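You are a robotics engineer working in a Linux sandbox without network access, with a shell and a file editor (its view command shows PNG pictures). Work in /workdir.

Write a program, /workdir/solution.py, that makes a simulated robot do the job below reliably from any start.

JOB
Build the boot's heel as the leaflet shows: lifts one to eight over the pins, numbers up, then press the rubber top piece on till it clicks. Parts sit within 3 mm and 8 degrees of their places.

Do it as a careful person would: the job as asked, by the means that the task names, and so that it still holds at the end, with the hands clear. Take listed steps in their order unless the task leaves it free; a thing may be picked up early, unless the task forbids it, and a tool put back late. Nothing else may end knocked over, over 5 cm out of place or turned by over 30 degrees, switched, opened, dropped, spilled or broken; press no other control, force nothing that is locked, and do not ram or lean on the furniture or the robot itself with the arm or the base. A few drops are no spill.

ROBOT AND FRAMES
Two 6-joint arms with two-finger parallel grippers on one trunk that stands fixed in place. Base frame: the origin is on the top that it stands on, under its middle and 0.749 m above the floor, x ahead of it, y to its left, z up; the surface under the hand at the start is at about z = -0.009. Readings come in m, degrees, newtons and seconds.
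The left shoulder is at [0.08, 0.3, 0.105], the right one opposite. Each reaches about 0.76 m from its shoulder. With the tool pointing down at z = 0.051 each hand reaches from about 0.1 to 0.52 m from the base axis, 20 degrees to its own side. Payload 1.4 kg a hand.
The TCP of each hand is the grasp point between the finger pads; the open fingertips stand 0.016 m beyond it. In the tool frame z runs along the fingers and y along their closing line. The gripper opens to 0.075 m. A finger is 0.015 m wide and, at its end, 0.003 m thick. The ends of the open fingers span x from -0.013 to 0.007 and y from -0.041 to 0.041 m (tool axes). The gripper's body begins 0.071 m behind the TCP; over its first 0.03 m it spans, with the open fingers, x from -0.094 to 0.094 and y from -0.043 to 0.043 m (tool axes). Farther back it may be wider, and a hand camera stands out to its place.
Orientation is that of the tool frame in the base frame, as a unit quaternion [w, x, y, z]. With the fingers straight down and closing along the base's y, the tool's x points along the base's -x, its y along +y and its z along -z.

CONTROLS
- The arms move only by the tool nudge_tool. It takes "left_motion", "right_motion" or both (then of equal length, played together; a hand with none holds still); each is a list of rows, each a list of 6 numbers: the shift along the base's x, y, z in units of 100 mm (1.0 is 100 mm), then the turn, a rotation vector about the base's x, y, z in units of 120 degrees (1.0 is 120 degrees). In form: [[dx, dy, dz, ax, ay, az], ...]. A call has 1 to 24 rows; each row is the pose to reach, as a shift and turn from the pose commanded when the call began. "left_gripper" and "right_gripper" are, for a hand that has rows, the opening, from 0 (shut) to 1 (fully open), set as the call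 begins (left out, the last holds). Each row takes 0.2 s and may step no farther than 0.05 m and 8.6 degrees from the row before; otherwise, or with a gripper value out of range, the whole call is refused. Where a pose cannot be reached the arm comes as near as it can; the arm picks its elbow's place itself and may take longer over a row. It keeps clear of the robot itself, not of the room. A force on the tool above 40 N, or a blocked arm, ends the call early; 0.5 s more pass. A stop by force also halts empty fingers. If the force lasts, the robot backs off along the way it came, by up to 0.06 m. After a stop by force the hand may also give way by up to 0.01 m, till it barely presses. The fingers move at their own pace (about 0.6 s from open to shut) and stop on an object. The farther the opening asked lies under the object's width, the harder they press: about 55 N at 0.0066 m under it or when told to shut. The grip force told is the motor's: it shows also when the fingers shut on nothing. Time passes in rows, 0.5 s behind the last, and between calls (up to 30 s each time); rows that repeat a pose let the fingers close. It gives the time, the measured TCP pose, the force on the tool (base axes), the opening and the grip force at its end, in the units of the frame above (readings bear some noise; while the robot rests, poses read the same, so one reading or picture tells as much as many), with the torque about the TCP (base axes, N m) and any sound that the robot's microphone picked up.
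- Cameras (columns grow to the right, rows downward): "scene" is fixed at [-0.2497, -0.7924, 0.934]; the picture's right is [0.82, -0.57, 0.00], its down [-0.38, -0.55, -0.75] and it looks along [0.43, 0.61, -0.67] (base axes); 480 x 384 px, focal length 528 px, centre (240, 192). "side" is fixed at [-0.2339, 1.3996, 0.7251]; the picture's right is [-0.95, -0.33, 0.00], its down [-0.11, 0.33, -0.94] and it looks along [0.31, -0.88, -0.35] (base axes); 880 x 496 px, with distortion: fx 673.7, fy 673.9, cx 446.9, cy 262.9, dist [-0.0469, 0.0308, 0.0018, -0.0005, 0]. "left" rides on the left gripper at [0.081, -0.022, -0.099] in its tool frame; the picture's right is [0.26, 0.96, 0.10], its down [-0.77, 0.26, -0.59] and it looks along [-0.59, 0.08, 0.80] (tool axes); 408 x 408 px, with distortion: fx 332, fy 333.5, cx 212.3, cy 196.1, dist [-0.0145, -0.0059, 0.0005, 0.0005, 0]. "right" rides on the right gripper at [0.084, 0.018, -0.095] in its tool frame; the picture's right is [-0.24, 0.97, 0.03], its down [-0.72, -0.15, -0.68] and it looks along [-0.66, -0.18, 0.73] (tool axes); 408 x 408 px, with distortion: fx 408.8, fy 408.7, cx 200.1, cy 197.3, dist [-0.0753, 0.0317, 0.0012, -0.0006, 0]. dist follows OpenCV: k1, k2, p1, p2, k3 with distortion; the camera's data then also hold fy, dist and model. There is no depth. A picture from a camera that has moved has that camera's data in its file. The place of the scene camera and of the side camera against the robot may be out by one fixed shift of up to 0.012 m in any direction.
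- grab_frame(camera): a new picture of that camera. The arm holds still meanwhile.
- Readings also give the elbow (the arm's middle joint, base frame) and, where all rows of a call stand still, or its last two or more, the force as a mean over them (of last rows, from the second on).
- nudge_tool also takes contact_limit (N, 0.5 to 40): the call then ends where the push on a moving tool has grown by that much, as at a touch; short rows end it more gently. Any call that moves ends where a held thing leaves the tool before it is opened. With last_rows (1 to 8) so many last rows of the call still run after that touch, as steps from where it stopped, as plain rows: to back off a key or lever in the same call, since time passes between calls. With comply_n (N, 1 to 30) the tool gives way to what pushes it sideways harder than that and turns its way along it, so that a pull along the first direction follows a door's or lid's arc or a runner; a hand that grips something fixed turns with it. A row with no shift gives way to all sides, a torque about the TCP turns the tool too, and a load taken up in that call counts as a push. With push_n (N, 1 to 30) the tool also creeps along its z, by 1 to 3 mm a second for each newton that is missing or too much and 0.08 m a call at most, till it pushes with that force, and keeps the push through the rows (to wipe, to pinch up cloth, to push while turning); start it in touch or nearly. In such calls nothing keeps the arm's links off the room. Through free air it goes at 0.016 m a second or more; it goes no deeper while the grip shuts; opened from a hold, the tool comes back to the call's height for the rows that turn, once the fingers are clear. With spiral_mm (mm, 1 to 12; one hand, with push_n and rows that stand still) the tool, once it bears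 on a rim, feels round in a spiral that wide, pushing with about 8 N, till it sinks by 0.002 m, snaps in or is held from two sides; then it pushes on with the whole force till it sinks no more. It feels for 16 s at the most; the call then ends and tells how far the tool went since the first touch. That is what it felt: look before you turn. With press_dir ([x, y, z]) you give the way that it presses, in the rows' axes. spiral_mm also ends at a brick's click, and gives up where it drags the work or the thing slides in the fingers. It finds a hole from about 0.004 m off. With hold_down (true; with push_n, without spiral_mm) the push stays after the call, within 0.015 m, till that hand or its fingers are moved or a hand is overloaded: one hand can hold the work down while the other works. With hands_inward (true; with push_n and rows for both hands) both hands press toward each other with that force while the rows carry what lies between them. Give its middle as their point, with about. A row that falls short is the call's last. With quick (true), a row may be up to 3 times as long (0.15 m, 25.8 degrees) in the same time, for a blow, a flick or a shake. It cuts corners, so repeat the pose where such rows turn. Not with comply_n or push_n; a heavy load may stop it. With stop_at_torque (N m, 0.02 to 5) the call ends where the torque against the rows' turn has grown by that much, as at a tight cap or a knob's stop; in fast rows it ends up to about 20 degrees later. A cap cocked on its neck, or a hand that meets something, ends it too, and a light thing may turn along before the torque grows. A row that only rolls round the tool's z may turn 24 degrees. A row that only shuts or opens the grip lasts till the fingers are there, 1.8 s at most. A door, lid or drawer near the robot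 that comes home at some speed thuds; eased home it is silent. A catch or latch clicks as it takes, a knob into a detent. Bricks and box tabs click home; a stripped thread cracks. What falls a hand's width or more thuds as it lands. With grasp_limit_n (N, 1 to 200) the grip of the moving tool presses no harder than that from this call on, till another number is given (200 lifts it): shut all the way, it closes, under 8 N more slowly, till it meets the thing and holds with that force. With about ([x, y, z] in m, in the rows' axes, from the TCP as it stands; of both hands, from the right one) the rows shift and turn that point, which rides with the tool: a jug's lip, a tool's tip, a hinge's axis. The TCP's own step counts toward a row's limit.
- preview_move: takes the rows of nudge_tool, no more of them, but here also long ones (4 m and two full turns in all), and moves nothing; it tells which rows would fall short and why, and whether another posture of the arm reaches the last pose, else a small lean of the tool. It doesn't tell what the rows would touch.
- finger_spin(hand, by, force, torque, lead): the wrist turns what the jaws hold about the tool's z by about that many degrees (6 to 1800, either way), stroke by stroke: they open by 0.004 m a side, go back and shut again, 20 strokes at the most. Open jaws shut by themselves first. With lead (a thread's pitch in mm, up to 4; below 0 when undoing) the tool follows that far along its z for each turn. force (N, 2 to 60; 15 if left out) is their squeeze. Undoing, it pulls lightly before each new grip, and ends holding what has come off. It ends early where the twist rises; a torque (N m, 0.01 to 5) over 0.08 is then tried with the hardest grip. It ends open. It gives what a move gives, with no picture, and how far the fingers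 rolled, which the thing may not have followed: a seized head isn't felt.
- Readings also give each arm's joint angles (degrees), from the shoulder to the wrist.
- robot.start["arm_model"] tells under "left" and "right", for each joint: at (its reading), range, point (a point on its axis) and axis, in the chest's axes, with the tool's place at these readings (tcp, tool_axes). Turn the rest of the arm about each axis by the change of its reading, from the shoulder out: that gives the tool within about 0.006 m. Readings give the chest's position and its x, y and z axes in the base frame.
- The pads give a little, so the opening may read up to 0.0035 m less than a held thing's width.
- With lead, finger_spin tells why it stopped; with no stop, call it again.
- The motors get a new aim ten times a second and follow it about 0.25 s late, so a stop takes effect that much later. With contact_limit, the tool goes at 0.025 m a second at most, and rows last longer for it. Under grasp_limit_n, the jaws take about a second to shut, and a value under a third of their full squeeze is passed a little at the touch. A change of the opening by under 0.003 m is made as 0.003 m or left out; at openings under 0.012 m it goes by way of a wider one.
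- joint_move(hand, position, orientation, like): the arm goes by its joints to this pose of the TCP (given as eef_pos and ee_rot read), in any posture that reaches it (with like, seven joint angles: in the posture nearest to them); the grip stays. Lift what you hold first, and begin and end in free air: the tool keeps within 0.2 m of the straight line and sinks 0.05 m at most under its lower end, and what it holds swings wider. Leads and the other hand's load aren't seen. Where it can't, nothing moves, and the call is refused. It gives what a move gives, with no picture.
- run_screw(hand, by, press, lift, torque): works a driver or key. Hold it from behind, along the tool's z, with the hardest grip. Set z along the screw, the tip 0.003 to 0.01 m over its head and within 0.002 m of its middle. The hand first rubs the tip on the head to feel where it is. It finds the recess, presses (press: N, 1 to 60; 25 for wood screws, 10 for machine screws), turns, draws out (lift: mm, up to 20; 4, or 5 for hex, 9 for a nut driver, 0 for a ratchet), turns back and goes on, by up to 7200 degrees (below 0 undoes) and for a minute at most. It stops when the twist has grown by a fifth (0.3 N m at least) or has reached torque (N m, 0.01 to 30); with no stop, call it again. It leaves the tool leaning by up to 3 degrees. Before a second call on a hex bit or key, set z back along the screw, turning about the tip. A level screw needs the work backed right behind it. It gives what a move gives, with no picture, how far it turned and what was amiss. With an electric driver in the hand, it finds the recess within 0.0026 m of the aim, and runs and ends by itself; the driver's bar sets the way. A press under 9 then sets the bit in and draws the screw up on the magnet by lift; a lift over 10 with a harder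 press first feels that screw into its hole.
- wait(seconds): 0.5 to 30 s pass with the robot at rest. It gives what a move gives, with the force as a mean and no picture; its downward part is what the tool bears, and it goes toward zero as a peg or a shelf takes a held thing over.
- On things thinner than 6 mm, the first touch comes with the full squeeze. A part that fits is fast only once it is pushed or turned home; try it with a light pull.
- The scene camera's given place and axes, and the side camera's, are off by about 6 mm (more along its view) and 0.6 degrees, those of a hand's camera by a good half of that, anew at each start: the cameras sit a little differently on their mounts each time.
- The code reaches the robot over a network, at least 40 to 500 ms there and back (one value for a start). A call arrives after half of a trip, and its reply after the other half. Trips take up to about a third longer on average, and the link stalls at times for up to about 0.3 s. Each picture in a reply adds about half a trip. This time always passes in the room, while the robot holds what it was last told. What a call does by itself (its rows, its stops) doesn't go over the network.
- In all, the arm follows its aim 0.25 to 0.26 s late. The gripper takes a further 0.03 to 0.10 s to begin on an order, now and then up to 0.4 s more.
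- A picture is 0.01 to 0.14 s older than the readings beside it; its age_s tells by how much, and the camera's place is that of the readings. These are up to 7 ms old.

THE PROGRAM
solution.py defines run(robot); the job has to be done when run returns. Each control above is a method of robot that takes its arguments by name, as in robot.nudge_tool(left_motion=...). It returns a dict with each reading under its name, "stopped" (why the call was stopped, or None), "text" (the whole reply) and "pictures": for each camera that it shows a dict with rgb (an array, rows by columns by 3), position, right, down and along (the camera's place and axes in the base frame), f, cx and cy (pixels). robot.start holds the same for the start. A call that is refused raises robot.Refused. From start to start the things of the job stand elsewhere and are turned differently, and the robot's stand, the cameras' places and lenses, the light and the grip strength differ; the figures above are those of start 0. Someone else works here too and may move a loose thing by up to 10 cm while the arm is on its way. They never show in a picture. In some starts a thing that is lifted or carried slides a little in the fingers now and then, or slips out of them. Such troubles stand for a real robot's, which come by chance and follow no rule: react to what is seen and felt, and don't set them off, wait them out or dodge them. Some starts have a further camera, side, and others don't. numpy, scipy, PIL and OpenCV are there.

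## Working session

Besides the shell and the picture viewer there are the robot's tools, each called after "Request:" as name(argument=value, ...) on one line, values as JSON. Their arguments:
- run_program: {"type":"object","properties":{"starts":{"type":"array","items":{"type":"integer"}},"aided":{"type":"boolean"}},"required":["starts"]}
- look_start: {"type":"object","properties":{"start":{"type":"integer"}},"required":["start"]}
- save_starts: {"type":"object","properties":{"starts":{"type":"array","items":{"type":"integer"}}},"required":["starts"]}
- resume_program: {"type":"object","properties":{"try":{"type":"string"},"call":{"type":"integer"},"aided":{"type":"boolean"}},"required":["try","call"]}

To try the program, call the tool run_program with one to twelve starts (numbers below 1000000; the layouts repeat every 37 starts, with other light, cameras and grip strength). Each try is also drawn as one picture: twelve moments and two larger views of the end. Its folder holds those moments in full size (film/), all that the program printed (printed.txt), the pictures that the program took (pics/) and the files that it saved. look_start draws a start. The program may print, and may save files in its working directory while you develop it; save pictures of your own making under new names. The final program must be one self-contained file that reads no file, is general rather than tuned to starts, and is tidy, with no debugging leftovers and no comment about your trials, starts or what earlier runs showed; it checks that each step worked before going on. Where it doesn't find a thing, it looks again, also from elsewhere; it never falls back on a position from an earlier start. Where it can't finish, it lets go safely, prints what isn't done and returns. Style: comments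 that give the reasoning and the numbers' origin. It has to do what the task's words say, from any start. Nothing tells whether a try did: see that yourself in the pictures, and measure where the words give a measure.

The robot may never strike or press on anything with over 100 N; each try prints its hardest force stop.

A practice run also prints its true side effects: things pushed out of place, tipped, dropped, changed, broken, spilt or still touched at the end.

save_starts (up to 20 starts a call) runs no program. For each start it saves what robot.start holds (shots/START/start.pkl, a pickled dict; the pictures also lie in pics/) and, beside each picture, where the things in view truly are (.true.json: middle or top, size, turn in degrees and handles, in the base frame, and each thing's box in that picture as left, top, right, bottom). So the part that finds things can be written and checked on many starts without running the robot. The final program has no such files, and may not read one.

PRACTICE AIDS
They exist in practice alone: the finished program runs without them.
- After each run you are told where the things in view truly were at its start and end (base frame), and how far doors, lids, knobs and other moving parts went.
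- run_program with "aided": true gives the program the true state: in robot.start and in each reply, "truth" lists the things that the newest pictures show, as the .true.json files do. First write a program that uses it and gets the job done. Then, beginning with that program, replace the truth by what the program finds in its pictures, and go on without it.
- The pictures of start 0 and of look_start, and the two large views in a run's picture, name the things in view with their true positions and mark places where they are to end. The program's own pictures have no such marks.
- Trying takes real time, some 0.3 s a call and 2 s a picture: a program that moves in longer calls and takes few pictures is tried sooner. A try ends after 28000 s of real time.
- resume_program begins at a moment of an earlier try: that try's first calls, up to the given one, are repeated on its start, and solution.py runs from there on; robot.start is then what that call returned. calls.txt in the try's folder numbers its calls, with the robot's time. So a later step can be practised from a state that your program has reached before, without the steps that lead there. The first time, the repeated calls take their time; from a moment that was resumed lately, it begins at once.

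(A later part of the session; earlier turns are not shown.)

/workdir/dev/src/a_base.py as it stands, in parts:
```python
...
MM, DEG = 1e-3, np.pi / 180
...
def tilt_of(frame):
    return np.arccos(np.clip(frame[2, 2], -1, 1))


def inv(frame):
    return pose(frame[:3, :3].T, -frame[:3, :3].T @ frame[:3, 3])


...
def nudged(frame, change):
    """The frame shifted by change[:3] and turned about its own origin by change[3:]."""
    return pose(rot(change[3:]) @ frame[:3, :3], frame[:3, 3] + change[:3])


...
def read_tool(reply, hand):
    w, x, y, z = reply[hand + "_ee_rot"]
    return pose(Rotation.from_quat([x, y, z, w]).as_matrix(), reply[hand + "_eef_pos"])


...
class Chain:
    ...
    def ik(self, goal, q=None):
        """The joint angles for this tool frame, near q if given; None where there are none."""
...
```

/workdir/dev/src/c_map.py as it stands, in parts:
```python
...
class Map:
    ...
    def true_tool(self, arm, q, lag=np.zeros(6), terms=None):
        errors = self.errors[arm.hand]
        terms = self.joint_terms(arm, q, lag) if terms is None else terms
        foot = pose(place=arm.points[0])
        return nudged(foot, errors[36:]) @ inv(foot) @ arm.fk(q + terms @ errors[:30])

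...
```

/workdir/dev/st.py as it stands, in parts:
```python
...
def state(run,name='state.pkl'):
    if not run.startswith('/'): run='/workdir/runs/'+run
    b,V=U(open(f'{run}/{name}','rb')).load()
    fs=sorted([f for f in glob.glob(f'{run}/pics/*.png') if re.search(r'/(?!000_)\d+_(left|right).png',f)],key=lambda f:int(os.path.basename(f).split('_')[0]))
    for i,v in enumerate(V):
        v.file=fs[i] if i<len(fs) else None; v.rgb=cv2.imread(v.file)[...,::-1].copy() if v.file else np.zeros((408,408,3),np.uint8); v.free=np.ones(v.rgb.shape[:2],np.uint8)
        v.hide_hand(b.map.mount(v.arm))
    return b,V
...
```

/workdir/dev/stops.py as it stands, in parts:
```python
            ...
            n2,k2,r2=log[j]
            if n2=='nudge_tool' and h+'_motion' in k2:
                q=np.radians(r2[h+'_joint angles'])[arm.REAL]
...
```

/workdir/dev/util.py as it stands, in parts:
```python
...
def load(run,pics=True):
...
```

```bash
cd /workdir/dev && cat src/e_bench.py
```

```text
# ---------------------------------------------------------------------------------- the bench

def high_posture(swing, side=1, reach=0):
    """Joint angles that hold the hand over all on the bench, with its camera looking down."""
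    return np.radians([swing, -25 + reach, 92 - reach, 85, 90 - 38 * side, 112 * side])


def sweep_postures(reach=0):
    """High postures all round an arm: out with the wrist rolled one way, back with it the other."""
    return [high_posture(swing, side, reach)
            for side, swings in ((1, range(-70, 93, 27)), (-1, range(115, -48, -27)))
            for swing in swings]


def tool_axes(heading, lean):
    """The tool pointing down with its camera behind it, then leant so that it points ahead."""
    return rot(UP * heading) @ rot([0, -lean, 0]) @ np.diag([-1.0, 1, -1])


class Bench:
    """Knows where things are, keeps that up to date, and moves the arms among them."""

    PARK = high_posture(-70)

    def __init__(self, robot):
        self.map = Map()
        self.arms = [Arm(robot, hand, self.map) for hand in HANDS]
        self.parts = {}                   # the loose parts, by their numbers
        self.homes = []                   # the lifts as they first lay, along the boards' ribs
        self.heel = self.leaflet = self.bare_spots = self.clutter = None
        self.stacked = 0

    def survey(self):
        """Sweep both cameras over the bench, one arm at a time, and find everything."""
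        for arm in self.arms:
            lifted = pose(rot(-0.4 * arm.axes[1]) @ arm.tool[:3, :3], arm.tool[:3, 3] + 0.12 * UP)
            arm.send(arm.route(np.clip(arm.ik(lifted, arm.q), arm.low, arm.high), self.PARK), OPEN)
        views = []
        for arm in self.arms:
            sweep = list(self.sweep(arm))
            self.map.fingertips[arm.hand] = sweep[0], find_fingertips(sweep)
            views += sweep
        self.map.fit()
        for view in views:
            self.map.add(view)
            self.note_lifts(view, 0.12)   # unfitted, the arms disagree by up to 0.08 m
        for tolerance in (1000, 100, 20):
            self.map.fit(2, tolerance)
        self.refit(views)
        if not self.parts:
            raise Trouble("no lift is in sight")
        places = np.array([thing.frame[:3, 3] for thing in self.parts.values()])
        middle = (places.min(0) + places.max(0)) / 2      # the boot stands between the boards
        middle[2] = self.map.bench + SEAT_HEIGHT * self.map.scale
        self.heel = Thing(find_heel(views, middle, self.map.scale), SEAT_HEIGHT, 3 * MM)
        self.leaflet = find_leaflet(views, self.map.bench)[1]
        for view in views:
            self.note_top_piece(view)
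        self.refit(views)
        self.homes = [thing for number, thing in self.parts.items() if number != TOP]
        self.chart_mat(views)

    def chart_mat(self, views):
        """Find bare spots to lay a part on, and what else stands about (a shoe, a tin)."""
        places = grid(0.4, 0.8, 0.01) + [0.4, 0, self.map.bench]
        bare = ndimage.distance_transform_edt(mat_counts(views, places)[1] > 0) > 6.5
        self.bare_spots = places[::6, ::6][bare[::6, ::6]]
        shown, mat = mat_counts(views, places + 0.05 * UP)
        solid = places[ndimage.binary_erosion((shown > 1) & (mat == 0)) & (places[..., 0] > 0.25)]
        known = [thing.frame[:3, 3] for thing in self.parts.values()]
        known += list(apply(self.heel.frame, [[x, 0, -SEAT_HEIGHT] for x in (-0.03, 0.08, 0.18)]))
        before = apply(inv(self.leaflet), solid)
        self.clutter = solid[(norm(solid[:, None] - known).min(1) > 0.11)
                             & ((before[:, 0] < -0.06) | (abs(before[:, 1]) > 0.25))]

    def sweep(self, arm):
        self.park_other(arm)
        for q in sweep_postures():
            arm.send(arm.route(q))
            yield arm.look()

    def plane_under(self, view, height):
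        """A level frame in the middle of the view, and how far the view reaches round it."""
        camera, along = view.pose[:3, 3], view.pose[:3, 2]
        drop = camera[2] - self.map.bench - height * self.map.scale
        ahead = along * [1, 1, 0] * drop / max(-along[2], 0.5)
        return flat_pose(camera + ahead - UP * drop), np.clip(norm(ahead) + 0.7 * drop, 0.1, 0.3)

    def note(self, view, number, frame, height, sighting, gate):
        """Book a sighting. A part that is no longer where it was starts afresh."""
        change = change_to(frame, self.parts[number].frame) if number in self.parts else np.ones(6)
        if norm(change[:3]) > gate or abs(change[5]) > 25 * DEG:
            self.parts[number] = Thing(frame, height)
        view.sightings.append((self.parts[number], sighting))

    def note_lifts(self, view, gate=15 * MM):
        """Seek lifts under the camera, and farther off where the map has one."""
        areas = [self.plane_under(view, RIB_HEIGHT + LIFT_THICK)]
        areas += [(thing.frame, 30 * MM) for thing in self.parts.values()
                  if view.shows(view.project(thing.frame[:3, 3]))]
        found = {}
        for plane, reach in areas:
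            found.update(find_lifts(view, plane, reach))
        for number, (frame, scale) in found.items():
            if number > self.stacked:
                holes = hole_sighting(view, frame, scale)
                self.note(view, number, frame, RIB_HEIGHT + LIFT_THICK, holes, gate)

    def note_top_piece(self, view):
        frame = find_top_piece(view, *self.plane_under(view, TOP_THICK), self.map.scale)
        if frame is not None:
            sighting = part_sighting(view, frame, self.map.scale, TOP)
            self.note(view, TOP, frame, TOP_THICK, sighting, 20 * MM)

    def refit(self, views):
        """Fit the map. Where one of these views still disagrees on a part, the part has moved."""
        self.map.fit()
        numbers, moved = {thing: number for number, thing in self.parts.items()}, False
        for view in views:
            for index, (thing, sighting) in enumerate(view.sightings):
                miss = sighting.misfit(view, thing.frame, self.map.scale)[0]
                if thing in numbers and np.mean(abs(miss)) > 3:
                    self.parts[numbers[thing]], moved = Thing(thing.frame, thing.height), True
                    view.sightings[index] = self.parts[numbers[thing]], sighting
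        if moved:
            self.map.fit(4)

    def boxes(self):
        """What the arms must keep off: (frame, lowest corner, highest corner), corners in mm."""
        ground, heel = flat_pose(UP * self.map.bench), self.heel.frame
        yield ground, (-999, -999, -99), (999, 999, 0)
        yield ground, (-60, -55, 0), (50, 55, 70)                 # the foot of the camera's pole
        yield ground, (-200, -25, 0), (20, 25, 500)
        for arm in self.arms:
            yield flat_pose(arm.points[0] * [1, 1, 0]), (-50, -50, 0), (60, 50, 150)
        yield heel, (-40, -32, -140), (50, 32, 0)                 # the boot's leg
        yield heel, (-30, -24, 0), (22, 24, 6 * self.stacked)     # the lifts on it
        yield heel, (-13, -2, 0), (13, 2, 54)                     # the pins
        yield heel, (50, -38, -60), (200, 52, 28)                 # the foot
        yield heel, (-55, -42, -140), (150, 42, -120)             # the stand's plate
        yield self.leaflet @ pose(rot([0, LEAFLET_LEAN, 0])), (0, -225, 0), (10, 225, 325)
        for number, thing in self.parts.items():
            if number != TOP:
                yield thing.frame, (-33, -27, -22), (23, 27, 0)

    def room(self, centres, radii):
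        """The least gap between these balls and anything on the bench."""
        gaps = []
        for frame, low, high in self.boxes():
            local = apply(inv(frame), centres)
            out = np.maximum(np.array(low) * MM - local, local - np.array(high) * MM)
            gaps.append(norm(np.maximum(out, 0)) + np.minimum(out.max(-1), 0) - radii)
        out = centres - self.clutter[:, None]
        out[..., 2] = np.maximum(out[..., 2] - 0.13, 0)           # the tin is the tallest
        return min(np.min(gaps), (norm(out) - radii).min(initial=1))

    def travel(self, arm, goal, opening=None):
        """Go to these joint angles, by way of higher postures where the direct way is tight."""
        if goal is None:
            raise Trouble("a pose is out of reach")

        def higher(q, share):
            return q + share * (np.radians([0, -15, 80, 85, 90, 0]) - q) * [0, 1, 1, 1, 1, 0]

        def room(q):                      # the ring stands for the fingertips and a held part
            ring = apply(self.map.true_tool(arm, q), circle(35 * MM, 8) + 12 * MM * UP)
            return min(self.room(*arm.balls(q)), self.room(ring, 8 * MM))
        wanted, best = min(25 * MM, room(arm.q) - 2 * MM, room(goal) - 2 * MM), (-1, None)
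        for out, back in sorted(itertools.product((0, 0.3, 0.6, 1), repeat=2), key=sum):
            path = arm.route(higher(arm.q, out), higher(goal, back), goal)
            least = min(room(q) for q in path)
            if least > best[0]:
                best = least, path
            if least >= wanted:
                break
        arm.send(best[1], opening)

    def park_other(self, arm):
        for other in self.arms:
            if other is not arm and other.q is not self.PARK:
                if self.heel is None:
                    other.send(other.route(self.PARK))
                else:
                    self.travel(other, self.PARK)
                other.q = self.PARK

    def viewpoints(self, arm, point, distance):
        """Joint angles from which the camera sees a point just past the fingertips, one for
        each side that the arm can look from."""
        camera = self.map.mount(arm)[:3, 3]
        target = camera + distance * unit(30 * MM * UP - camera)
        outward = point - arm.points[0]
        for roll in np.array([-90, -45, 0, 45, 90]) * DEG:
            for lean in np.array([0, 10, 20, 30, 40]) * DEG:
                axes = tool_axes(np.arctan2(outward[1], outward[0]) + roll, lean)
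                q = arm.aim(pose(axes, point - axes @ target))
                if q is not None and arm.slack(q) > 2 * DEG and self.room(*arm.balls(q)) > 15 * MM:
                    yield q
                    break
```

```bash
cd /workdir/dev && cat src/f_job.py
```

```text
# ---------------------------------------------------------------------------------- the job

Grasp = collections.namedtuple("Grasp", "arm tool opening cost")      # tool: in the part's frame


class Job(Bench):
    """Puts the parts on, one at a time: `number` is the part in work and `arm` the arm at it."""

    HOVER = 45 * MM                       # from here the camera has a part well in view

    def __init__(self, robot):
        super().__init__(robot)
        self.number, self.arm = 1, self.arms[0]
        self.held = None                  # the held part's frame, in the tool's frame
        self.taken_at = None              # the tool's frame when it shut on that part
        self.lost_at = None               # where to begin the search for a part
        self.uppermost = None             # the lift that went on last

    def measure_heel(self):
        """Look at the pins from every side that each arm can reach."""
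        views = []
        for arm in self.arms[::-1]:
            for q in self.viewpoints(arm, apply(self.heel.frame, 30 * MM * UP), 0.21):
                self.park_other(arm)
                self.travel(arm, q)
                views.append(arm.look())
                self.map.add(views[-1])
                self.note_lifts(views[-1], 30 * MM)
        lifts = [view.sightings for view in views]
        for reach in (14, 6, 5):
            for view, sightings in zip(views, lifts):
                pins = pin_sighting(view, self.heel.frame, self.map.scale, 0, reach)
                view.sightings = sightings + [(self.heel, pins)]
            self.map.fit(2, 30)
            self.map.fit()

    def place_of(self, number):
        """A part's frame on the finished heel."""
        height = (number - 1) * LIFT_THICK + part_size(number)[2]
        return raised(self.heel.frame, height * self.map.scale)

    def over_pins(self, gap):
        """The part's frame with this gap between its underside and the pins' tips."""
        height = PIN_LENGTH + part_size(self.number)[2]
        return raised(self.heel.frame, height * self.map.scale + gap)

    def height_over(self, frame):
        return (self.arm.where() @ self.held)[2, 3] - frame[2, 3]

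    def grasps(self, frame):
        """Ways to take the part by its edges, each with each arm."""
        length, width, thick = part_size(self.number) * self.map.scale
        ribs = [home.frame[:3, 0] for home in self.homes
                if norm(home.frame[:3, 3] - frame[:3, 3]) < 8 * MM]
        for quarter, lean in itertools.product(range(4), np.arange(-12, 37, 6) * DEG):
            axes, lengthwise = tool_axes(quarter * 90 * DEG, lean), quarter % 2
            # Beside the ribs the fingertips may reach past the lift; elsewhere they end above it.
            beside = any(abs(rib @ frame[:3, :3] @ axes[:, 1]) < 0.3 for rib in ribs)
            place = -axes @ PAD_MIDDLE
            place[0] += (FLAT_EDGE * self.map.scale - length / 2) * lengthwise
            place[2] = (-1.5 * MM if beside else 0.5 * MM) - thick - (PAD_END @ axes[2]).min()
            for arm in self.arms:
                yield Grasp(arm, pose(axes, place), length if lengthwise else width,
                            2 * lengthwise + 12 * lean ** 2)

    def effort(self, grasp, frame, height):
        """How awkward it is to bring a part down to this frame from that much higher."""
        arm, cost, q = grasp.arm, 0, None
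        for tool in (raised(frame @ grasp.tool, height), frame @ grasp.tool):
            q = arm.aim(tool, q)
            if q is None:
                return np.inf
            slack, room = arm.slack(q) - 1.5 * DEG, self.room(*arm.balls(q)) + 5 * MM
            if min(slack, room) <= 0:
                return np.inf
            cost += 3 * DEG / slack + 10 * MM / room + 3 * norm(tool[:3, 3] - arm.points[0])
        return cost

    def plan(self):
        """The grasp to take the part with, and where to lay it down first, turned or nearer,
        if no grasp is good both where it lies and at the heel (else None)."""
        frame, place = self.parts[self.number].frame, self.place_of(self.number)
        grasps = list(self.grasps(frame))

        def with_effort(costs, frame, height=self.HOVER):
            return np.array([cost + self.effort(grasp, frame, height) if cost < np.inf else cost
                             for grasp, cost in zip(grasps, costs)])
        own = [grasp.cost for grasp in grasps]
        here = with_effort(own, frame)
        there = with_effort(own, place, self.over_pins(20 * MM)[2, 3] - place[2, 3])
        direct = here + there - own
        best = direct.min(), grasps[direct.argmin()], None
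        spots = self.bare_spots + UP * part_size(self.number)[2] * self.map.scale
        others = np.array([thing.frame[:3, 3] for thing in self.parts.values()])
        spots = spots[norm(spots[:, None] - others).min(1) > 0.09]
        detour = 0.3 * norm(spots - frame[:3, 3])
        for costs in (here, there):       # a hand turns most freely 0.3 m from its shoulder
            detour += abs(norm(spots - grasps[costs.argmin()].arm.points[0]) - 0.3)
        for index, spot in enumerate([frame[:3, 3], *spots[np.argsort(detour)[:8]]]):
            if best[0] < (14 if index == 0 else 24):
                break
            for yaw in np.arange(0, 360, 30) * DEG:
                rest = flat_pose(spot, yaw_of(frame) + yaw)
                first = with_effort(here + with_effort(there, rest).min(), rest)
                if first.min() < best[0]:
                    best = first.min(), grasps[first.argmin()], rest
        if best[0] == np.inf:
            raise Trouble("no arm can bring it to the heel")
        return best[1:]

    def observe(self, arm):
        """Take a picture, bring the map up to date, and tell whether it shows the part loose."""
        view, number, scale = arm.look(), self.number, self.map.scale

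        def sighted():
            return any(thing is self.parts.get(number) for thing, _ in view.sightings)
        self.map.add(view)
        self.note_lifts(view)
        if number in self.parts and not sighted():        # in shadow only the outline shows
            frame = fit_part(view, self.parts[number].frame, scale, number,
                             [3 * MM, 3 * MM, 2 * MM, DEG, DEG, 4 * DEG])
            if outline_support(view, frame, scale, number) > 0.75:
                view.sightings.append((self.parts[number], part_sighting(view, frame, scale, number)))
        if number == TOP and not sighted():
            self.note_top_piece(view)
        self.map.fit(2, 30)
        self.refit([view])
        return sighted()

    def search(self):
        """Look where the part was last, then all over the bench."""
        places = [] if self.lost_at is None else [np.r_[self.lost_at[:2], self.map.bench]]
        arms = sorted(self.arms, key=lambda arm: arm is not self.arm)
        stops = [(arm, q) for place in places for arm in arms
                 for q in sorted(self.viewpoints(arm, place, 0.28), key=lambda q: norm(q - arm.q))]
        stops += [(arm, q) for reach in (0, 25) for arm in arms for q in sweep_postures(reach)]
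        for self.arm, q in stops:
            self.park_other(self.arm)
            self.travel(self.arm, q, OPEN)
            if self.observe(self.arm):
                return
        raise Trouble("it is nowhere to be seen")

    def take(self, grasp):
        """Come down over the part in two steps, with a look at each, then grip and lift it."""
        arm, planned = grasp.arm, self.parts[self.number].frame
        self.arm, self.lost_at, arm.clicked = arm, planned[:3, 3], False
        self.park_other(arm)
        self.travel(arm, arm.aim(raised(planned @ grasp.tool, self.HOVER)), OPEN)
        for near in (False, True):
            if not self.observe(arm):
                del self.parts[self.number]
                raise Trouble("it is no longer where it was")
            frame = self.parts[self.number].frame
            change = change_to(frame, planned)
            if norm(change[:3]) > (4 if near else 12) * MM or norm(change[3:]) > 10 * DEG:
                raise Trouble("it has moved")
            if not near:
                planned = frame
                arm.land(raised(frame @ grasp.tool, 14 * MM), MM)
        arm.grip(grasp.opening + 16 * MM)
        arm.rise((frame @ grasp.tool)[2, 3] - arm.where()[2, 3], 2.5 * MM)
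        arm.grip(0)
        del self.parts[self.number]
        if not -MM < grasp.opening - arm.read("width") < GIVE:
            raise Trouble("the fingers did not shut on its edges")
        self.taken_at = arm.where()
        self.held = inv(self.taken_at) @ frame
        arm.rise(self.HOVER)
        self.see_held()

    def see_held(self):
        """Measure how the part sits in the fingers. Gives the view, with the part masked out."""
        arm, number, scale = self.arm, self.number, self.map.scale
        view = arm.look()
        self.map.add(view)
        view.hide_hand(self.map.mount(arm), PAD_HULL)
        spread = [3 * MM, 2 * MM, 3 * MM, 3 * DEG, 6 * DEG, 3 * DEG]
        fits = [fit_part(view, view.tool @ self.held, scale, number, spread, view.tool[:3, :3], reaches)
                for reaches in ((5, 4, 3), (14, 9, 5, 4, 3))]
        frame = max(fits, key=lambda fit: outline_support(view, fit, scale, number))
        if outline_support(view, frame, scale, number) < 0.5:
            raise Trouble("it does not sit well in the fingers")
        self.held = inv(view.tool) @ frame
        view.hide_hand(self.map.mount(arm))
        outline = part_outline(number)[0]
        view.hide(apply(frame, np.vstack([outline, outline - UP * part_size(number)[2]]) * scale))
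        return view

    def lay_down(self, tool):
        """Set the held part down with the tool at this frame."""
        arm = self.arm
        self.travel(arm, arm.aim(raised(tool, self.HOVER)))
        arm.land(raised(tool, 12 * MM), 1.5 * MM)
        arm.rise(tool[2, 3] + 0.5 * MM - arm.where()[2, 3], 3 * MM)
        arm.grip(arm.read("width") + 16 * MM)
        rest, self.held, self.lost_at = tool @ self.held, None, tool[:3, 3]
        self.parts[self.number] = Thing(rest, (rest[2, 3] - self.map.bench) / self.map.scale)
        arm.rise(self.HOVER)
        self.observe(arm)

    def note_heel(self, view, shift=np.zeros(3)):
        """Tie a view to the heel by what shows of the pins and of the uppermost lift. `shift`
        tells where these are to be sought, if not where the map has them."""
        scale, covered = self.map.scale, self.stacked * LIFT_THICK
        for moved, reach in ((pose(place=shift), 4 if self.stacked else 9), (np.eye(4), 3)):
            view.sightings = []
            if covered < PIN_LENGTH - 5 * MM:
                pins = pin_sighting(view, moved @ self.heel.frame, scale, covered, reach + 1)
                view.sightings.append((self.heel, pins))
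            if self.stacked:
                edges = part_sighting(view, moved @ self.uppermost.frame, scale, self.stacked, reach)
                view.sightings.append((self.uppermost, edges))
            self.map.fit(1, 30)
            self.map.fit(2)

    def approach(self):
        """Carry the part to over the heel, so high that the uppermost lift shows under it."""
        arm = self.arm
        q = arm.aim(self.over_pins(20 * MM) @ inv(self.held))
        if q is not None:
            q = arm.stroke(q, max(self.stacked - 2, 0) * LIFT_THICK, 10 * MM)[-1]
        self.travel(arm, q)
        view = self.see_held()
        if self.stacked:
            match, shift = find_number(view, self.uppermost.frame, self.map.scale, self.stacked)
            if match > NUMBER_MATCH:
                self.note_heel(view, shift)

    def line_up(self, beyond):
        """Hold the part just over the pins, or that far beyond them as the camera looks. One
        picture shows both, so the arm's errors cancel."""
        arm, unread = self.arm, np.zeros(6)       # what the picture shows and the readings do not
        aside = beyond * unit((arm.where() @ (self.held - arm.mount))[:3, 3] * [1, 1, 0])
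        for _ in range(4):
            goal = nudged(self.over_pins(6 * MM) @ inv(self.held), np.r_[aside, 0, 0, 0] - unread)
            arm.land(goal)
            view = self.see_held()
            self.note_heel(view)
            unread = change_to(view.tool, arm.where())
            if norm(change_to(self.heel.frame, view.tool @ self.held)[:2] + aside[:2]) < 0.7 * MM:
                break

    def set_on_pins(self):
        """Set the part down on the pins, again and again for as long as the caller asks. The
        holes find the pins from 1.8 mm off. The camera is better than that across its view but
        not along it, so each further try lies nearer or farther. A part that comes to rest
        lower than expected is nearer than it seemed, which tells the side to try first."""
        arm, side = self.arm, 0
        self.approach()
        for beyond in np.array([0, 2.5, -2.5, 0, 5, -5]) * MM:
            self.line_up(side * beyond)
            arm.rise(-min(19 * MM, self.height_over(self.place_of(self.number))), 2 * MM)
            side = side or (1 if self.height_over(self.over_pins(0)) < 0 else -1)
            yield
            arm.rise(-self.height_over(self.over_pins(25 * MM)), 4 * MM)
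        raise Trouble("its holes do not find the pins")

    def is_threaded(self):
        view, depth = self.see_held(), -self.height_over(self.over_pins(0))
        return depth > 11 * MM or (depth > 3 * MM
                                   and pins_in_holes(view, view.tool @ self.held, self.map.scale))

    def thread(self):
        """Bring a lift down the pins, to just over the stack."""
        for _ in self.set_on_pins():
            if self.is_threaded():
                break
            self.arm.press(8, spiral_mm=4)
            if self.is_threaded():
                break
        self.arm.rise(min(MM - self.height_over(self.place_of(self.number)), 0), 4 * MM)

    def press_on(self):
        """Feel the top piece onto the pins' tips, then press harder and harder till it clicks."""
        arm = self.arm
        for _ in self.set_on_pins():
            arm.press(8, spiral_mm=3)
            if not arm.clicked:
                arm.press(16, 24, 30, 30)
            if arm.clicked:
                break

    def let_go(self):
        self.held = None
        self.arm.grip(OPEN)
        self.arm.rise(self.HOVER)

    def rise_clear(self):
        """Go straight up till the hand may move sideways; it stays some 12 mm under its command."""
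        place = self.map.true_tool(self.arm, self.arm.q)[:3, 3]
        at_heel = norm((place - self.heel.frame[:3, 3])[:2]) < 0.06
        height = (self.heel.frame[2, 3] + 0.105 if at_heel else self.map.bench + 0.08) - place[2]
        if height > 0:
            self.arm.rise(height)

    def lies_home(self):
        """Look whether the part lies in its place on the heel, and if so book it."""
        view, place, scale = self.arm.look(), self.place_of(self.number), self.map.scale
        self.map.add(view)
        self.rise_clear()
        if self.number == TOP:
            frame = fit_part(view, place, scale, TOP, [MM, MM, MM, DEG / 2, DEG / 2, 3 * DEG])
            if self.arm.clicked and outline_support(view, frame, scale, TOP) > 0.6:
                self.stacked = TOP
        else:
            match, shift = find_number(view, place, scale, self.number, 3 * MM)
            if match > NUMBER_MATCH:
                self.stacked = self.number
                self.uppermost = Thing(place, self.number * LIFT_THICK, heel=self.heel)
                self.note_heel(view, shift)
        return self.stacked == self.number

    def check_heel(self):
        """Whether the part lies home, as seen from where the hand is or from another side."""
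        if self.lies_home():
            return True
        for q in self.viewpoints(self.arm, self.place_of(self.number)[:3, 3], 0.2):
            self.travel(self.arm, q)
            if self.lies_home():
                return True
        return False

    def recover(self):
        """Get the hand empty and clear; a part that it still holds goes back where it lay."""
        arm = self.arm
        if self.held is not None:
            self.lost_at = arm.where()[:3, 3]
            try:
                arm.grip(0)
                if arm.read("width") > part_size(self.number)[1] * self.map.scale - GIVE:
                    self.rise_clear()
                    self.lay_down(raised(self.taken_at, 2 * MM))
            except Trouble:
                self.lost_at = arm.where()[:3, 3]
        self.let_go()

    def put_on(self, number):
        """Get one part onto the heel, beginning anew whenever a step has not worked."""
        self.number, self.lost_at = number, None
        for _ in range(10):
            if number not in self.parts:
                self.search()
            grasp, rest = self.plan()
            try:
                self.take(grasp)
                if rest is not None:
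                    self.lay_down(rest @ inv(self.held))
                    continue
                self.lost_at = self.heel.frame[:3, 3]
                (self.press_on if number == TOP else self.thread)()
                self.let_go()
            except Trouble as trouble:
                print(f"Part {number}: {trouble}.")
                self.recover()
            if norm((self.lost_at - self.heel.frame[:3, 3])[:2]) < 0.03 and self.check_heel():
                return
        raise Trouble("ten attempts have failed")


def run(robot):
    job = Job(robot)
    try:
        job.survey()
        job.measure_heel()
        for number in range(1, TOP + 1):
            job.put_on(number)
        print("The heel is built: eight lifts, and the top piece has clicked home.")
    except Trouble as trouble:
        print(f"Not done: parts {job.stacked + 1} to {TOP} are not on the heel; {trouble}.")
    job.park_other(None)
```

```bash
cd /workdir/dev && sed -n 95,150p src/b_see.py; cat hooks.py mk.sh sum.py st.py ed.py tr.py; ls; ls /workdir
```

```text
            apex = finger[reach > reach.max() - 1.5].mean(0)
            if norm(apex - end) < 45 and apex.min() > 3 and apex[0] < mat.shape[1] - 4:
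                tips.append(tip)
                pixels.append(apex + along * (reach.max() - apex @ along + 0.3))
    return spot_sighting(np.reshape(tips, (-1, 3)), np.reshape(pixels, (-1, 2)), 0.8)


def centre_hole(view, frame, place):
    """The middle of the dark round hole near this place in the frame's plane, or None."""
    spots = grid(4.4 * MM, 4.4 * MM, 0.2 * MM)
    radius = norm(spots)
    for _ in range(3):
        pixels = view.project(place + spots @ frame[:3, :3].T)
        red = view.sample(pixels, view.rgb[..., 0])
        dark = np.median(red[radius < 1.8 * MM])
        light = np.median(red[abs(radius - 4 * MM) < 0.4 * MM])
        if dark > 0.8 * light or not view.shows(pixels[radius < 3 * MM]).all():
            return None
        weight = np.clip(0.5 + ((dark + light) / 2 - red) / (0.4 * (light - dark) + 1), 0, 1)
        weight *= radius < 3.8 * MM
        place = place + frame[:3, :3] @ np.tensordot(weight, spots, 2) / weight.sum()
    misshape = abs(weight - (radius < HOLE_RADIUS)).sum() / (radius < HOLE_RADIUS).sum()
    return place if misshape < 0.5 else None


@functools.lru_cache(None)
def glyph(number):
    """A number's ink on the points of number_field(), about as blurred as a camera shows it."""
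    ink = np.array([[".+#".find(c) / 2 for c in row.split()[number - 1]]
                    for row in NUMBERS.strip().split("\n")], np.float32)
    ink = np.pad(ink.repeat(4, 0).repeat(4, 1), [(9, 9), (5, 5)])
    return blur(cv2.resize(ink, None, fx=0.5, fy=0.5, interpolation=cv2.INTER_AREA), 1.3)


def number_field(margin=0):
    """Points on the print, which shows half a millimetre over the bevelled edges."""
    return grid(6 * MM + margin, 9 * MM + margin, 0.5 * MM) + 0.5 * MM * UP


def strokes(view, frame, scale, margin=0):
    """The dark and the light strokes between a lift's holes, rid of shadows. Even numbers are
    printed dark on light leather, and odd ones light on dark."""
    pixels = view.project(apply(frame, number_field(margin + 4 * MM) * scale))
    face = blur(np.log(view.sample(pixels, view.rgb[..., 1]) + 15), 0.8)
    disc = cv2.getStructuringElement(cv2.MORPH_ELLIPSE, (17, 17))
    return [(cv2.morphologyEx(face, kind, disc) * view.shows(pixels))[8:-8, 8:-8]
            for kind in (cv2.MORPH_BLACKHAT, cv2.MORPH_TOPHAT)]


def number_scores(view, frame, scale):
    """How well the face between the holes matches each number."""
    marks = strokes(view, frame, scale, 0.5 * MM)
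    scores = [cv2.matchTemplate(marks[number % 2], glyph(number), cv2.TM_CCOEFF_NORMED).max()
              for number in range(1, TOP)]
    shown = view.shows(view.project(apply(frame, number_field() * scale))).mean() > 0.9
    return np.array(scores) * shown

import pickle as _pk, sys as _sys, types as _types, copy as _copy, time as _time
np.set_printoptions(precision=1,suppress=True,linewidth=200)
View.__getstate__=lambda s:{k:v for k,v in vars(s).items() if k not in('rgb','free')}
Arm.__getstate__=lambda s:{k:v for k,v in vars(s).items() if k not in('robot','reply')}
_jobs=[]; _views=[]; _out=open('trace.txt','w')
def _dump(name='state.pkl'):
    m=_types.ModuleType(__name__); m.__dict__.update(globals()); _sys.modules[__name__]=m
    _pk.dump((_jobs[0],_views),open(name,'wb')); _out.flush()
def _p(*a): print(*a,file=_out)
def _wrap(cls,name,after=None,before=None):
    f=getattr(cls,name)
    def g(self,*a,**k):
        pre=before(self,*a,**k) if before else None
        try: r=f(self,*a,**k)
        except Trouble as e:
            if not getattr(e,'told',0): 'it sank' in str(e) or _p('  !!',name,e,'(after v%d)'%(len(_views)-1)); e.told=1
            raise
        if after: after(self,r,pre,*a,**k)
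        return r
    setattr(cls,name,g)
def _i(v): return np.round(v).astype(int)
def _c(c): return '%s %s'%(c[:3]/MM,_i(c[3:]/DEG))
def _a(s,v,pre): v.index=len(_views); _views.append(v)
_wrap(Arm,'look',_a)
_wrap(Job,'__init__',lambda s,r,pre,*a:_jobs.append(s))
def _a(s,r,pre,*a,**k):
    h=[l for l in s.reply['text'].split('\n') if l.startswith('heard')]
    if h: _p('  ',h,'t',s.reply['time_s'],'F',_i(s.read('wrist_force')))
_wrap(Arm,'send',_a)
def _a(s,r,pre,*a,**k): _p('  PRESS',a,k,(s.where()[:3,3]-pre)/MM,s.clicked)
_wrap(Arm,'press',_a,lambda s,*a,**k:s.where()[:3,3])
def _a(s,r,pre):
    g,rest=r; s.G=g.tool; f=s.parts[s.number].frame
    _p(s.number,g.arm.hand,round(np.arctan2(-g.tool[0,1],g.tool[1,1])/DEG),round(np.arcsin(-g.tool[2,0])/DEG),'op %.1f'%(g.opening/MM),'at',_i((f[:3,3]-UP*s.map.bench)/MM),'tilt %.0f'%(tilt_of(f)/DEG),'REST %s'%_i(rest[:3,3]/MM) if rest is not None else '','t %d cpu %d'%(max(a.reply['time_s'] for a in s.arms),_time.process_time()))
_wrap(Job,'plan',_a)
def _a(s,v,pre):
    v.held=s.held; v.number=s.number; f=v.tool@s.held; h=change_to(inv(s.heel.frame)@f,np.eye(4))
    w=_copy.copy(v); w.rgb=v.rgb; w.free=v.free.copy(); w.hide_hand(s.map.mount(s.arm),PAD_HULL)
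    _p('  v%d'%v.index,'held',_c(change_to(s.held,inv(s.G))),'sup %.2f'%outline_support(w,f,s.map.scale,s.number),'w %.1f'%(v.width/MM),'heel '+_c(h) if norm(h[:2])<0.03 else '','F',_i(s.arm.read('wrist_force')))
_wrap(Job,'see_held',_a)
def _a(s,r,pre,*a):
    v=_views[-1]; v.held=inv(v.tool)@s.place_of(s.number); v.number=s.number; _p('  v%d'%v.index,'home',r)
_fn=find_number
def find_number(v,f,sc,n,*a):
    r=_fn(v,f,sc,n,*a); _p('  v%d'%v.index,'number',n,'%.2f'%r[0],r[1][:2]/MM); return r
_wrap(Job,'is_threaded',lambda s,r,pre:_p('  threaded',r))
_wrap(Job,'lies_home',_a)
_wrap(Job,'search',lambda s,r,pre,*a:_p('  search -> v%d'%_views[-1].index))
for _n in ('take','thread','lay_down','line_up','recover','press_on'): _wrap(Job,_n)
#!/bin/bash
# mk.sh [experiment.py]: development build with logging
cd /workdir/dev
{ cat src/[a-z]_*.py | sed 's/^def run(robot)/def main(robot)/'; cat hooks.py; [ -n "$1" ] && cat "$1"; cat logw.py; } > ../solution.py
python3 -m py_compile ../solution.py
python3 lint.py
"""one line per part"""
import sys,glob,re
for d in sorted(glob.glob('/workdir/runs/%s_start*'%sys.argv[1]),key=lambda d:int(d.split('start')[1])):
    out=''
    try: L=open(d+'/trace.txt').read().split('\n')
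    except OSError: continue
    for l in L:
        w=l.split()
        if not w: continue
        if l[0]!=' ': out+=' | %s%s%s/%s%s '%(w[0],w[1][0].upper(),w[2],w[3],'r' if 'REST' in l else '')
        elif w[0]=='threaded': out+='T' if w[1]=='True' else 'x'
        elif w[0]=='PRESS': out+='s' if 'spiral' in l else 'P'
        elif 'heard' in l: out+='<%s %s>'%(l.split("heard: ")[1].split("'")[0],l.split()[-1][:-1])
        elif w[0]=='!!': out+='!(%s)'%' '.join(w[2:]).replace('after ','').replace('stopped in row ','')[-60:]
        elif w[0]=='search': out+='?'+w[-1]
        elif w[1]=='home' and w[2]=='False': out+='[nohome %s]'%w[0]
        elif w[1]=='number' and float(w[3])<0.9: out+='[n%s %s]'%(w[3],w[0])
    print(d.split('start')[1],out)
import sys,time,json,glob
exec(''.join(open(f).read() for f in sorted(glob.glob('/workdir/dev/src/[a-z]_*.py'))))
from util import *
def mk(cls,d):
    o=cls.__new__(cls); o.__dict__.update(d); return o
class U(pickle.Unpickler):
    def find_class(s,m,n): return globals()[n] if m in('<run_path>','__main__') else super().find_class(m,n)
def state(run,name='state.pkl'):
    if not run.startswith('/'): run='/workdir/runs/'+run
    b,V=U(open(f'{run}/{name}','rb')).load()
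    fs=sorted([f for f in glob.glob(f'{run}/pics/*.png') if re.search(r'/(?!000_)\d+_(left|right).png',f)],key=lambda f:int(os.path.basename(f).split('_')[0]))
    for i,v in enumerate(V):
        v.file=fs[i] if i<len(fs) else None; v.rgb=cv2.imread(v.file)[...,::-1].copy() if v.file else np.zeros((408,408,3),np.uint8); v.free=np.ones(v.rgb.shape[:2],np.uint8)
        v.hide_hand(b.map.mount(v.arm))
    return b,V
def truth(s):
    T=json.load(open(f'/workdir/shots/{s%37}/pics/000_scene.true.json'))['things']
    return [t for t in T if t['name']=='heel lift'],{t['name']:t for t in T}
def crop(v,point,half,zoom,marks=()):
    c=v.project(point); A=np.array([[-zoom,0,zoom*(c[0]+half)],[0,-zoom,zoom*(c[1]+half)]],float)
    im=cv2.warpAffine(v.rgb,A,(int(2*half*zoom),)*2,flags=cv2.INTER_CUBIC)
    for px,col in marks:
        for p in np.reshape(px,(-1,2)): cv2.circle(im,tuple((np.clip(A@np.r_[p,1],-999,9999)*16).round().astype(int).tolist()),20,col,-1,cv2.LINE_AA,4)
    cv2.putText(im,str(getattr(v,'index','')),(3,14),0,0.5,(255,255,0),1)
    return im
def sub(name,old,new,end=None):
    """replace old (or from old up to, not including, end)"""
    p=f'/workdir/dev/src/{name}.py'; s=open(p).read()
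    assert s.count(old)==1,(s.count(old),old)
    i=s.index(old); j=i+len(old) if end is None else (len(s) if end=='' else s.index(end,i+1))
    open(p,'w').write(s[:i]+new+s[j:])
"""true misalignment at line-up and contact, from aided runs"""
from st import *
for run in sys.argv[1:]:
    b,V=state(run); M=b.map; log=load('/workdir/runs/'+run,False); G=[r for n,a,r in log if n=='grab_frame']
    def things(r): t=r['truth']; return t['things'] if isinstance(t,dict) else t
    def frame(t,n):
        f=flat_pose(t['centre'],t['yaw']*DEG); return f@pose(place=[(part_size(n)[0]/2-FLAT_EDGE)*M.scale,0,part_size(n)[2]/2*M.scale])
    S={}
    for v,r in zip(V,G):
        if hasattr(v,'held') and v.width>0.07 and v.number<9:
            c=[t for t in things(r) if t['name']=='heel lift' and norm(np.array(t['centre'][:2])-b.heel.frame[:2,3])<0.025]
            if c: S[v.number]=raised(frame(max(c,key=lambda t:t['centre'][2]),v.number),-v.number*LIFT_THICK*M.scale)
    H=flat_pose(np.mean([f[:3,3] for f in S.values()],0),np.mean([yaw_of(f) for f in S.values()])); print(run,'scale %.3f'%M.scale,(np.std([f[:3,3] for f in S.values()],0)/MM).round(1))
    def rel(i):
        v=V[i]; f=v.tool@v.held; c=[t for t in things(G[i]) if t['name']==('heel lift' if v.number<9 else 'rubber top piece')]
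        if not c: return None
        t=frame(max(c,key=lambda t:t['centre'][2]),v.number); e=change_to(inv(b.heel.frame)@f,np.eye(4)); t=change_to(inv(H)@t,np.eye(4))
        ray=unit((f[:3,3]-v.pose[:3,3])@b.heel.frame[:3,:3]*[1,1,0]); A=np.array([ray,np.cross(UP,ray),UP])
        return np.r_[A@t[:3]/MM,t[5]/DEG],np.r_[A@(e-t)[:3]/MM,(e-t)[5]/DEG]
    for i,v in enumerate(V[:-1]):
        w=V[i+1]
        if hasattr(v,'held') and v.width<0.07 and v.sightings and hasattr(w,'held') and not w.sightings and rel(i) and rel(i+1):
            a,e=rel(i); c,e2=rel(i+1); z=(PIN_LENGTH+part_size(v.number)[2])*M.scale/MM; a[2]-=z; c[2]-=z
            print(' v%d'%i,v.number,v.arm.hand[0],'true',a.round(1),'err',e.round(1),'| after',c[:3].round(1),'err',e2[:3].round(1))
ba.py
e1.py
e2.py
e3.py
ed.py
hand.py
heels.pkl
heels.py
held.py
holes.py
hooks.py
kin.py
learn.py
lint.py
loc.py
logw.py
means.pkl
mk.sh
mont.py
num.py
off1.py
res.py
sight.py
src
src_old1
st.py
stops.py
sum.py
tr.py
util.py
x1.py
x2.py
x3.py
__pycache__
dev
pics
runs
shots
solution.py
start0
```

```bash
cd /workdir && ls runs | tr '\n' ' '; ls runs/016_start3; cat dev/logw.py dev/util.py dev/held.py dev/x3.py; cat runs/016_start3/trace.txt | tail -50
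```

```text
002_start1 004_start0 005_start0 005_start2 005_start4 007_start0 007_start14 007_start20 007_start21 007_start26 007_start28 007_start3 007_start7 008_start36 008_start9 009_start0 009_start14 009_start21 009_start28 010_start0 011_start0 012_start0 013_start0 013_start14 013_start21 014_start0 014_start14 014_start21 015_start0 016_start14 016_start21 016_start28 016_start3 016_start7 016_start9 017_start0 calls.txt
film
film.png
log.pkl
pics
printed.txt
solution.py
state.pkl
trace.txt

import pickle as _pk, time as _tm
class Logged:
    def __init__(s, robot):
        s._r=robot; s.start=robot.start; s.Refused=robot.Refused; s.log=[('start',{},s._strip(robot.start))]
    def _strip(s,r):
        r=dict(r); r['pictures']={c:{k:v for k,v in p.items() if k!='rgb'} for c,p in r.get('pictures',{}).items()}; return r
    def __getattr__(s,n):
        f=getattr(s._r,n)
        def g(**k):
            try: r=f(**k)
            except s.Refused as e:
                s.log.append((n,k,'refused: '+str(e))); raise
            s.log.append((n,k,s._strip(r))); return r
        return g
    def note(s,*a): s.log.append(('note',a,None))
    def save(s): _pk.dump(s.log,open('log.pkl','wb'))
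def run(robot):
    r=Logged(robot)
    try: main(r)
    finally: r.save(); _dump()
import pickle,glob,cv2,numpy as np,os,re
np.set_printoptions(precision=2,suppress=True,linewidth=170)
def load(run,pics=True):
    log=pickle.load(open(f'{run}/log.pkl','rb'))
    fs=sorted(glob.glob(f'{run}/pics/*.png'),key=lambda f:int(os.path.basename(f).split('_')[0]))
    later=[f for f in fs if not os.path.basename(f).startswith('000_')]; k=0
    for n,a,r in log:
        if isinstance(r,dict):
            for c,p in r['pictures'].items():
                if n=='start': f=f'{run}/pics/000_{c}.png'
                else:
                    f=later[k] if k<len(later) else None; k+=1
                p['file']=f
                if pics and f: p['rgb']=cv2.imread(f)[...,::-1].copy()
    return log
def tile(ims,cols,out=None):
    h=max(i.shape[0] for i in ims); w=max(i.shape[1] for i in ims); rows=(len(ims)+cols-1)//cols
    M=np.zeros((rows*h,cols*w,3),np.uint8)
    for k,i in enumerate(ims):
        if i.ndim==2: i=np.dstack([i]*3)
        M[k//cols*h:k//cols*h+i.shape[0],k%cols*w:k%cols*w+i.shape[1]]=np.clip(i,0,255)
    if out: cv2.imwrite(out,M[...,::-1])
    return M
from st import *
b,V=state(sys.argv[1]); M=b.map; ims=[]
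for i in map(int,sys.argv[2:]):
    v=V[i]; f=v.tool@v.held; sg=part_sighting(v,f,M.scale,v.number)
    ims.append(crop(v,f[:3,3],115,2.2,[(sg.pixels,(255,0,255)),(v.project(apply(f,np.vstack([sg.points,HOLES])*M.scale)),(0,0,255)),(v.project(apply(b.heel.frame,(HOLES+UP*PIN_LENGTH)*M.scale)),(0,255,0))]))
print(M.scale); tile(ims,3,'/tmp/o.png')
def main(robot):
    b=Job(robot); b.survey(); L,R=b.arms
    place=np.array([0.26,0.10,0.26])
    # right camera looks at the left hand from the right
    cam=b.map.mount(R); best=None
    for lean in np.arange(40,75,5)*DEG:
        ax=tool_axes(80*DEG,lean); tgt=apply(cam,[0,-0.06,0.30]); q=R.aim(pose(ax,place+0.06*UP-ax@tgt))
        if q is not None: best=q; break
    b.travel(R,best)
    q0=L.aim(pose(tool_axes(-50*DEG,35*DEG),place))
    for roll,op in ((0,1),(-45,1),(-90,1),(45,1),(90,1),(45,0.5)):
        q=q0.copy(); q[5]=roll*DEG; b.travel(L,q,op*OPEN); v=R.look(); b.map.add(v); v.other=L.where(); v.otherq=q
    b.park_other(None)
1 right 180 30 op 56.0 at [ 243 -225   23] tilt 0  t 134 cpu 9
  v36 held [ 0.8 -0.2  0.2] [1 0 0] sup 0.97 w 54.3  F [ 1  0 -4]
  v37 held [ 0.8 -0.2  0.3] [1 1 0] sup 0.98 w 54.3 heel [ 2.3  3.3 80.2] [1 0 0] F [-5 -8 -7]
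  v38 held [ 0.7 -0.2  0.4] [1 0 0] sup 0.98 w 54.3 heel [-0.3 -0.1 63.8] [0 0 0] F [4 6 4]
  v39 held [ 0.8 -0.2  0.3] [1 1 0] sup 0.98 w 54.3 heel [-0.8 -0.7 62.7] [0 0 0] F [5 7 4]
  v40 held [ 0.9 -0.2  0.1] [1 1 0] sup 0.98 w 54.3 heel [-0.3 -0.7 57.7] [1 1 0] F [3 4 6]
  threaded False
  PRESS (8,) {'spiral_mm': 4} [ 0.8  0.4 -0.9] False
  v41 held [ 1.1 -1.2  0. ] [ 2 -2  1] sup 0.52 w 54.3 heel [-2.   1.6 57.5] [ 8 14  0] F [0 0 0]
  threaded False
  !! see_held it does not sit well in the fingers (after v42)
1 right 180 30 op 55.7 at [ 242 -225   23] tilt 0  t 255 cpu 11
  v46 held [-1.6 -0.2  3.3] [ 0  0 -1] sup 0.90 w 54.3  F [ 0 -1 -2]
  v47 held [-2.1 -0.3  4. ] [ 0  0 -1] sup 0.95 w 54.3 heel [-0.2  5.6 75.9] [1 0 0] F [-4 -6 -6]
  v48 held [-2.1 -0.3  4.1] [ 0  0 -1] sup 0.95 w 54.3 heel [-1.5 -0.  63.6] [0 0 0] F [6 8 5]
  v49 held [-2.1 -0.3  4.1] [ 0  0 -1] sup 0.94 w 54.3 heel [ 0.5 -0.1 63. ] [0 0 0] F [5 5 5]
  v50 held [-2.1 -0.3  4.1] [ 0  0 -1] sup 0.94 w 54.3 heel [-0.3 -0.2 62.7] [0 0 0] F [4 6 4]
  v51 held [-2.  -0.4  3.9] [ 0  0 -1] sup 0.94 w 54.3 heel [-0.7 -0.7 56.2] [1 1 0] F [1 1 3]
  threaded False
  PRESS (8,) {'spiral_mm': 4} [ -0.5   3.4 -49.7] False
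  v52 held [-0.6 -0.5  1.8] [ 0  5 -1] sup 0.83 w 54.3 heel [-2.3 -0.3  7.5] [ 0 -2  1] F [0 0 0]
  threaded True
  v53 number 1 0.97 [-1.2  0.8]
  v53 home True
2 left 0 18 op 53.6 at [408 201  23] tilt 0  t 331 cpu 14
  v56 held [-0.1  0.4  1.9] [1 1 1] sup 0.84 w 52.1  F [ 1  1 -3]
  v57 held [-0.1  0.4  2. ] [0 1 1] sup 0.83 w 52.1 heel [-8.5  2.3 73.6] [1 0 1] F [-3  3 -4]
  v57 number 1 0.95 [ 0.4 -2. ]
  v58 held [0.1 0.3 1.6] [0 1 1] sup 0.86 w 52.1 heel [-0.3 -0.3 62.8] [0 0 0] F [ 5 -4  3]
  v59 held [0.1 0.3 1.6] [0 1 1] sup 0.88 w 52.1 heel [ 0.3 -0.6 45.4] [0 0 0] F [ 4 -3  2]
  threaded True
  v60 number 2 0.92 [-0.1  0.5]
  v60 home True
3 left 0 18 op 51.5 at [341 313  23] tilt 0  t 385 cpu 16
  v63 held [0.4 0.5 2.8] [ 0 -1  1] sup 0.86 w 50.2  F [ 0 -1 -3]
  v64 held [0.7 0.4 1.9] [0 0 1] sup 0.88 w 50.2 heel [-7.   1.9 72. ] [1 1 0] F [-3  2 -3]
  v64 number 2 0.94 [-0.4 -0.6]
  v65 held [0.7 0.4 2. ] [0 0 1] sup 0.87 w 50.2 heel [-0.8 -0.2 62.5] [0 0 1] F [ 6 -3  3]
  v66 held [0.7 0.4 2. ] [0 0 1] sup 0.88 w 50.2 heel [-0.2 -0.5 62.4] [0 0 0] F [ 5 -2  3]
  v67 held [0.7 0.3 2. ] [0 0 1] sup 0.86 w 50.2 heel [ 0.6 -0.6 44. ] [ 0  0 -1] F [ 8 -4  4]
  threaded True
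  v68 number 3 0.91 [-1.  -0.2]
  v68 home True
4 right 180 30 op 49.4 at [ 331 -136   23] tilt 0  t 431 cpu 18
  v71 held [-0.2  0.   0.7] [0 0 1] sup 0.93 w 48.3  F [-1 -1 -2]
  !! see_held it does not sit well in the fingers (after v72)
4 right 180 30 op 49.5 at [ 331 -134   24] tilt 0  t 499 cpu 20
  !! take it is no longer where it was (after v74)
  !! search it is nowhere to be seen (after v135)
```

View /workdir/start0/pics/000_side.png

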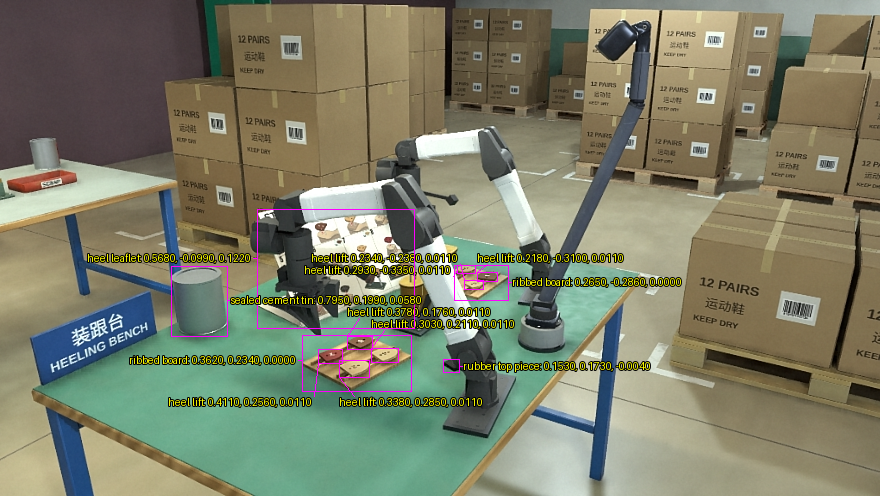

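```bash
cd /workdir/dev && export OMP_NUM_THREADS=1 && cat > /tmp/a.py <<'E'
import sys; sys.path.insert(0,'/workdir/dev')
from st import *
b,V=state('016_start3'); log=load('/workdir/runs/016_start3',False)
gi=[i for i,(n,a,r) in enumerate(log) if n=='grab_frame']
R=b.arms[1]; held=V[71].held
for i in range(gi[71]-2,gi[72]+1):
    n,a,r=log[i]
    print(i,n,{k:(len(v) if isinstance(v,list) else v) for k,v in a.items()}, r.get('stopped'), r.get('right_wrist_force'), r.get('right_width'))
    if 'right_motion' in a and i>gi[71]:
        prev=[x for x in log[:i] if x[0]=='nudge_tool'][-1][2]
        T=read_tool(prev,'right'); q=np.radians(prev['right_joint angles'])[R.REAL]
        for row in a['right_motion']:
            g=nudged(T,np.array(row)*np.repeat([0.1,120*DEG],3)); q=R.ik(g,q)
            f=inv(b.heel.frame)@b.map.true_tool(R,q)@held
            print('   ',(f[:3,3]/MM).round(0),round(tilt_of(f)/DEG))
print(log[gi[72]-1][2]['text'][:1500])
E
python3 /tmp/a.py; cat ../runs/016_start3/printed.txt
```

```text
234 nudge_tool {'right_gripper': 0.0, 'right_motion': 5} None [-3.0, -2.1, 1.0] 0.0483
235 nudge_tool {'right_motion': 6} None [-1.3, -0.8, -2.0] 0.0483
236 grab_frame {'camera': 'right'} None None None
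237 nudge_tool {'right_motion': 12} None [-1.6, -3.9, -3.2] 0.0471
    [247. -13. -37.] 5
    [259. -13.  -4.] 8
    [231.   4.  15.] 8
    [200.  16.  31.] 7
    [168.  25.  45.] 6
    [135.  28.  56.] 5
    [101.  28.  65.] 4
    [67. 22. 71.] 3
    [35. 12. 74.] 2
    [ 4. -3. 75.] 2
    [ 4. -3. 75.] 2
    [ 4. -3. 75.] 2
238 grab_frame {'camera': 'right'} None None None
time_s: 469.7
left_eef_pos: [0.2601, 0.4556, 0.339]
left_ee_rot: [-0.105, 0.921, -0.07, 0.369]
left_wrist_force: [-0.1, 1.0, 0.1]
left_mean force: [1.01, 0.53, 0.89]
left_torque: [0.04, 0.01, -0.04]
left_width: 0.0749
left_grip_force: 0.1
left_joint angles: [-69.5, -24.4, 0.0, 92.5, 83.8, 53.1, 111.4]
left_elbow: [0.029, 0.2171, 0.3461]
right_eef_pos: [0.3012, 0.1125, 0.2301]
right_ee_rot: [-0.224, 0.767, -0.571, -0.191]
right_wrist_force: [-1.6, -3.9, -3.2]
right_mean force: [-2.9, -3.66, -3.33]
right_torque: [0.11, -0.2, 0.0]
right_width: 0.0471
right_grip_force: 50.5
right_joint angles: [56.4, 37.9, 0.0, 31.1, 82.5, 70.1, -45.2]
right_elbow: [0.1609, -0.148, 0.313]
right joints allow a turn about the tool's z of: [10.0, -70.0]
chest position: [0.0, -0.0002, 0.1049]
chest axes: [[1.0, 0.0, 0.0], [0.0, 1.0, 0.0], [0.0, 0.0, 1.0]]
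Part 1: it does not sit well in the fingers.
Part 4: it does not sit well in the fingers.
Part 4: it is no longer where it was.
Not done: parts 4 to 9 are not on the heel; it is nowhere to be seen.
```

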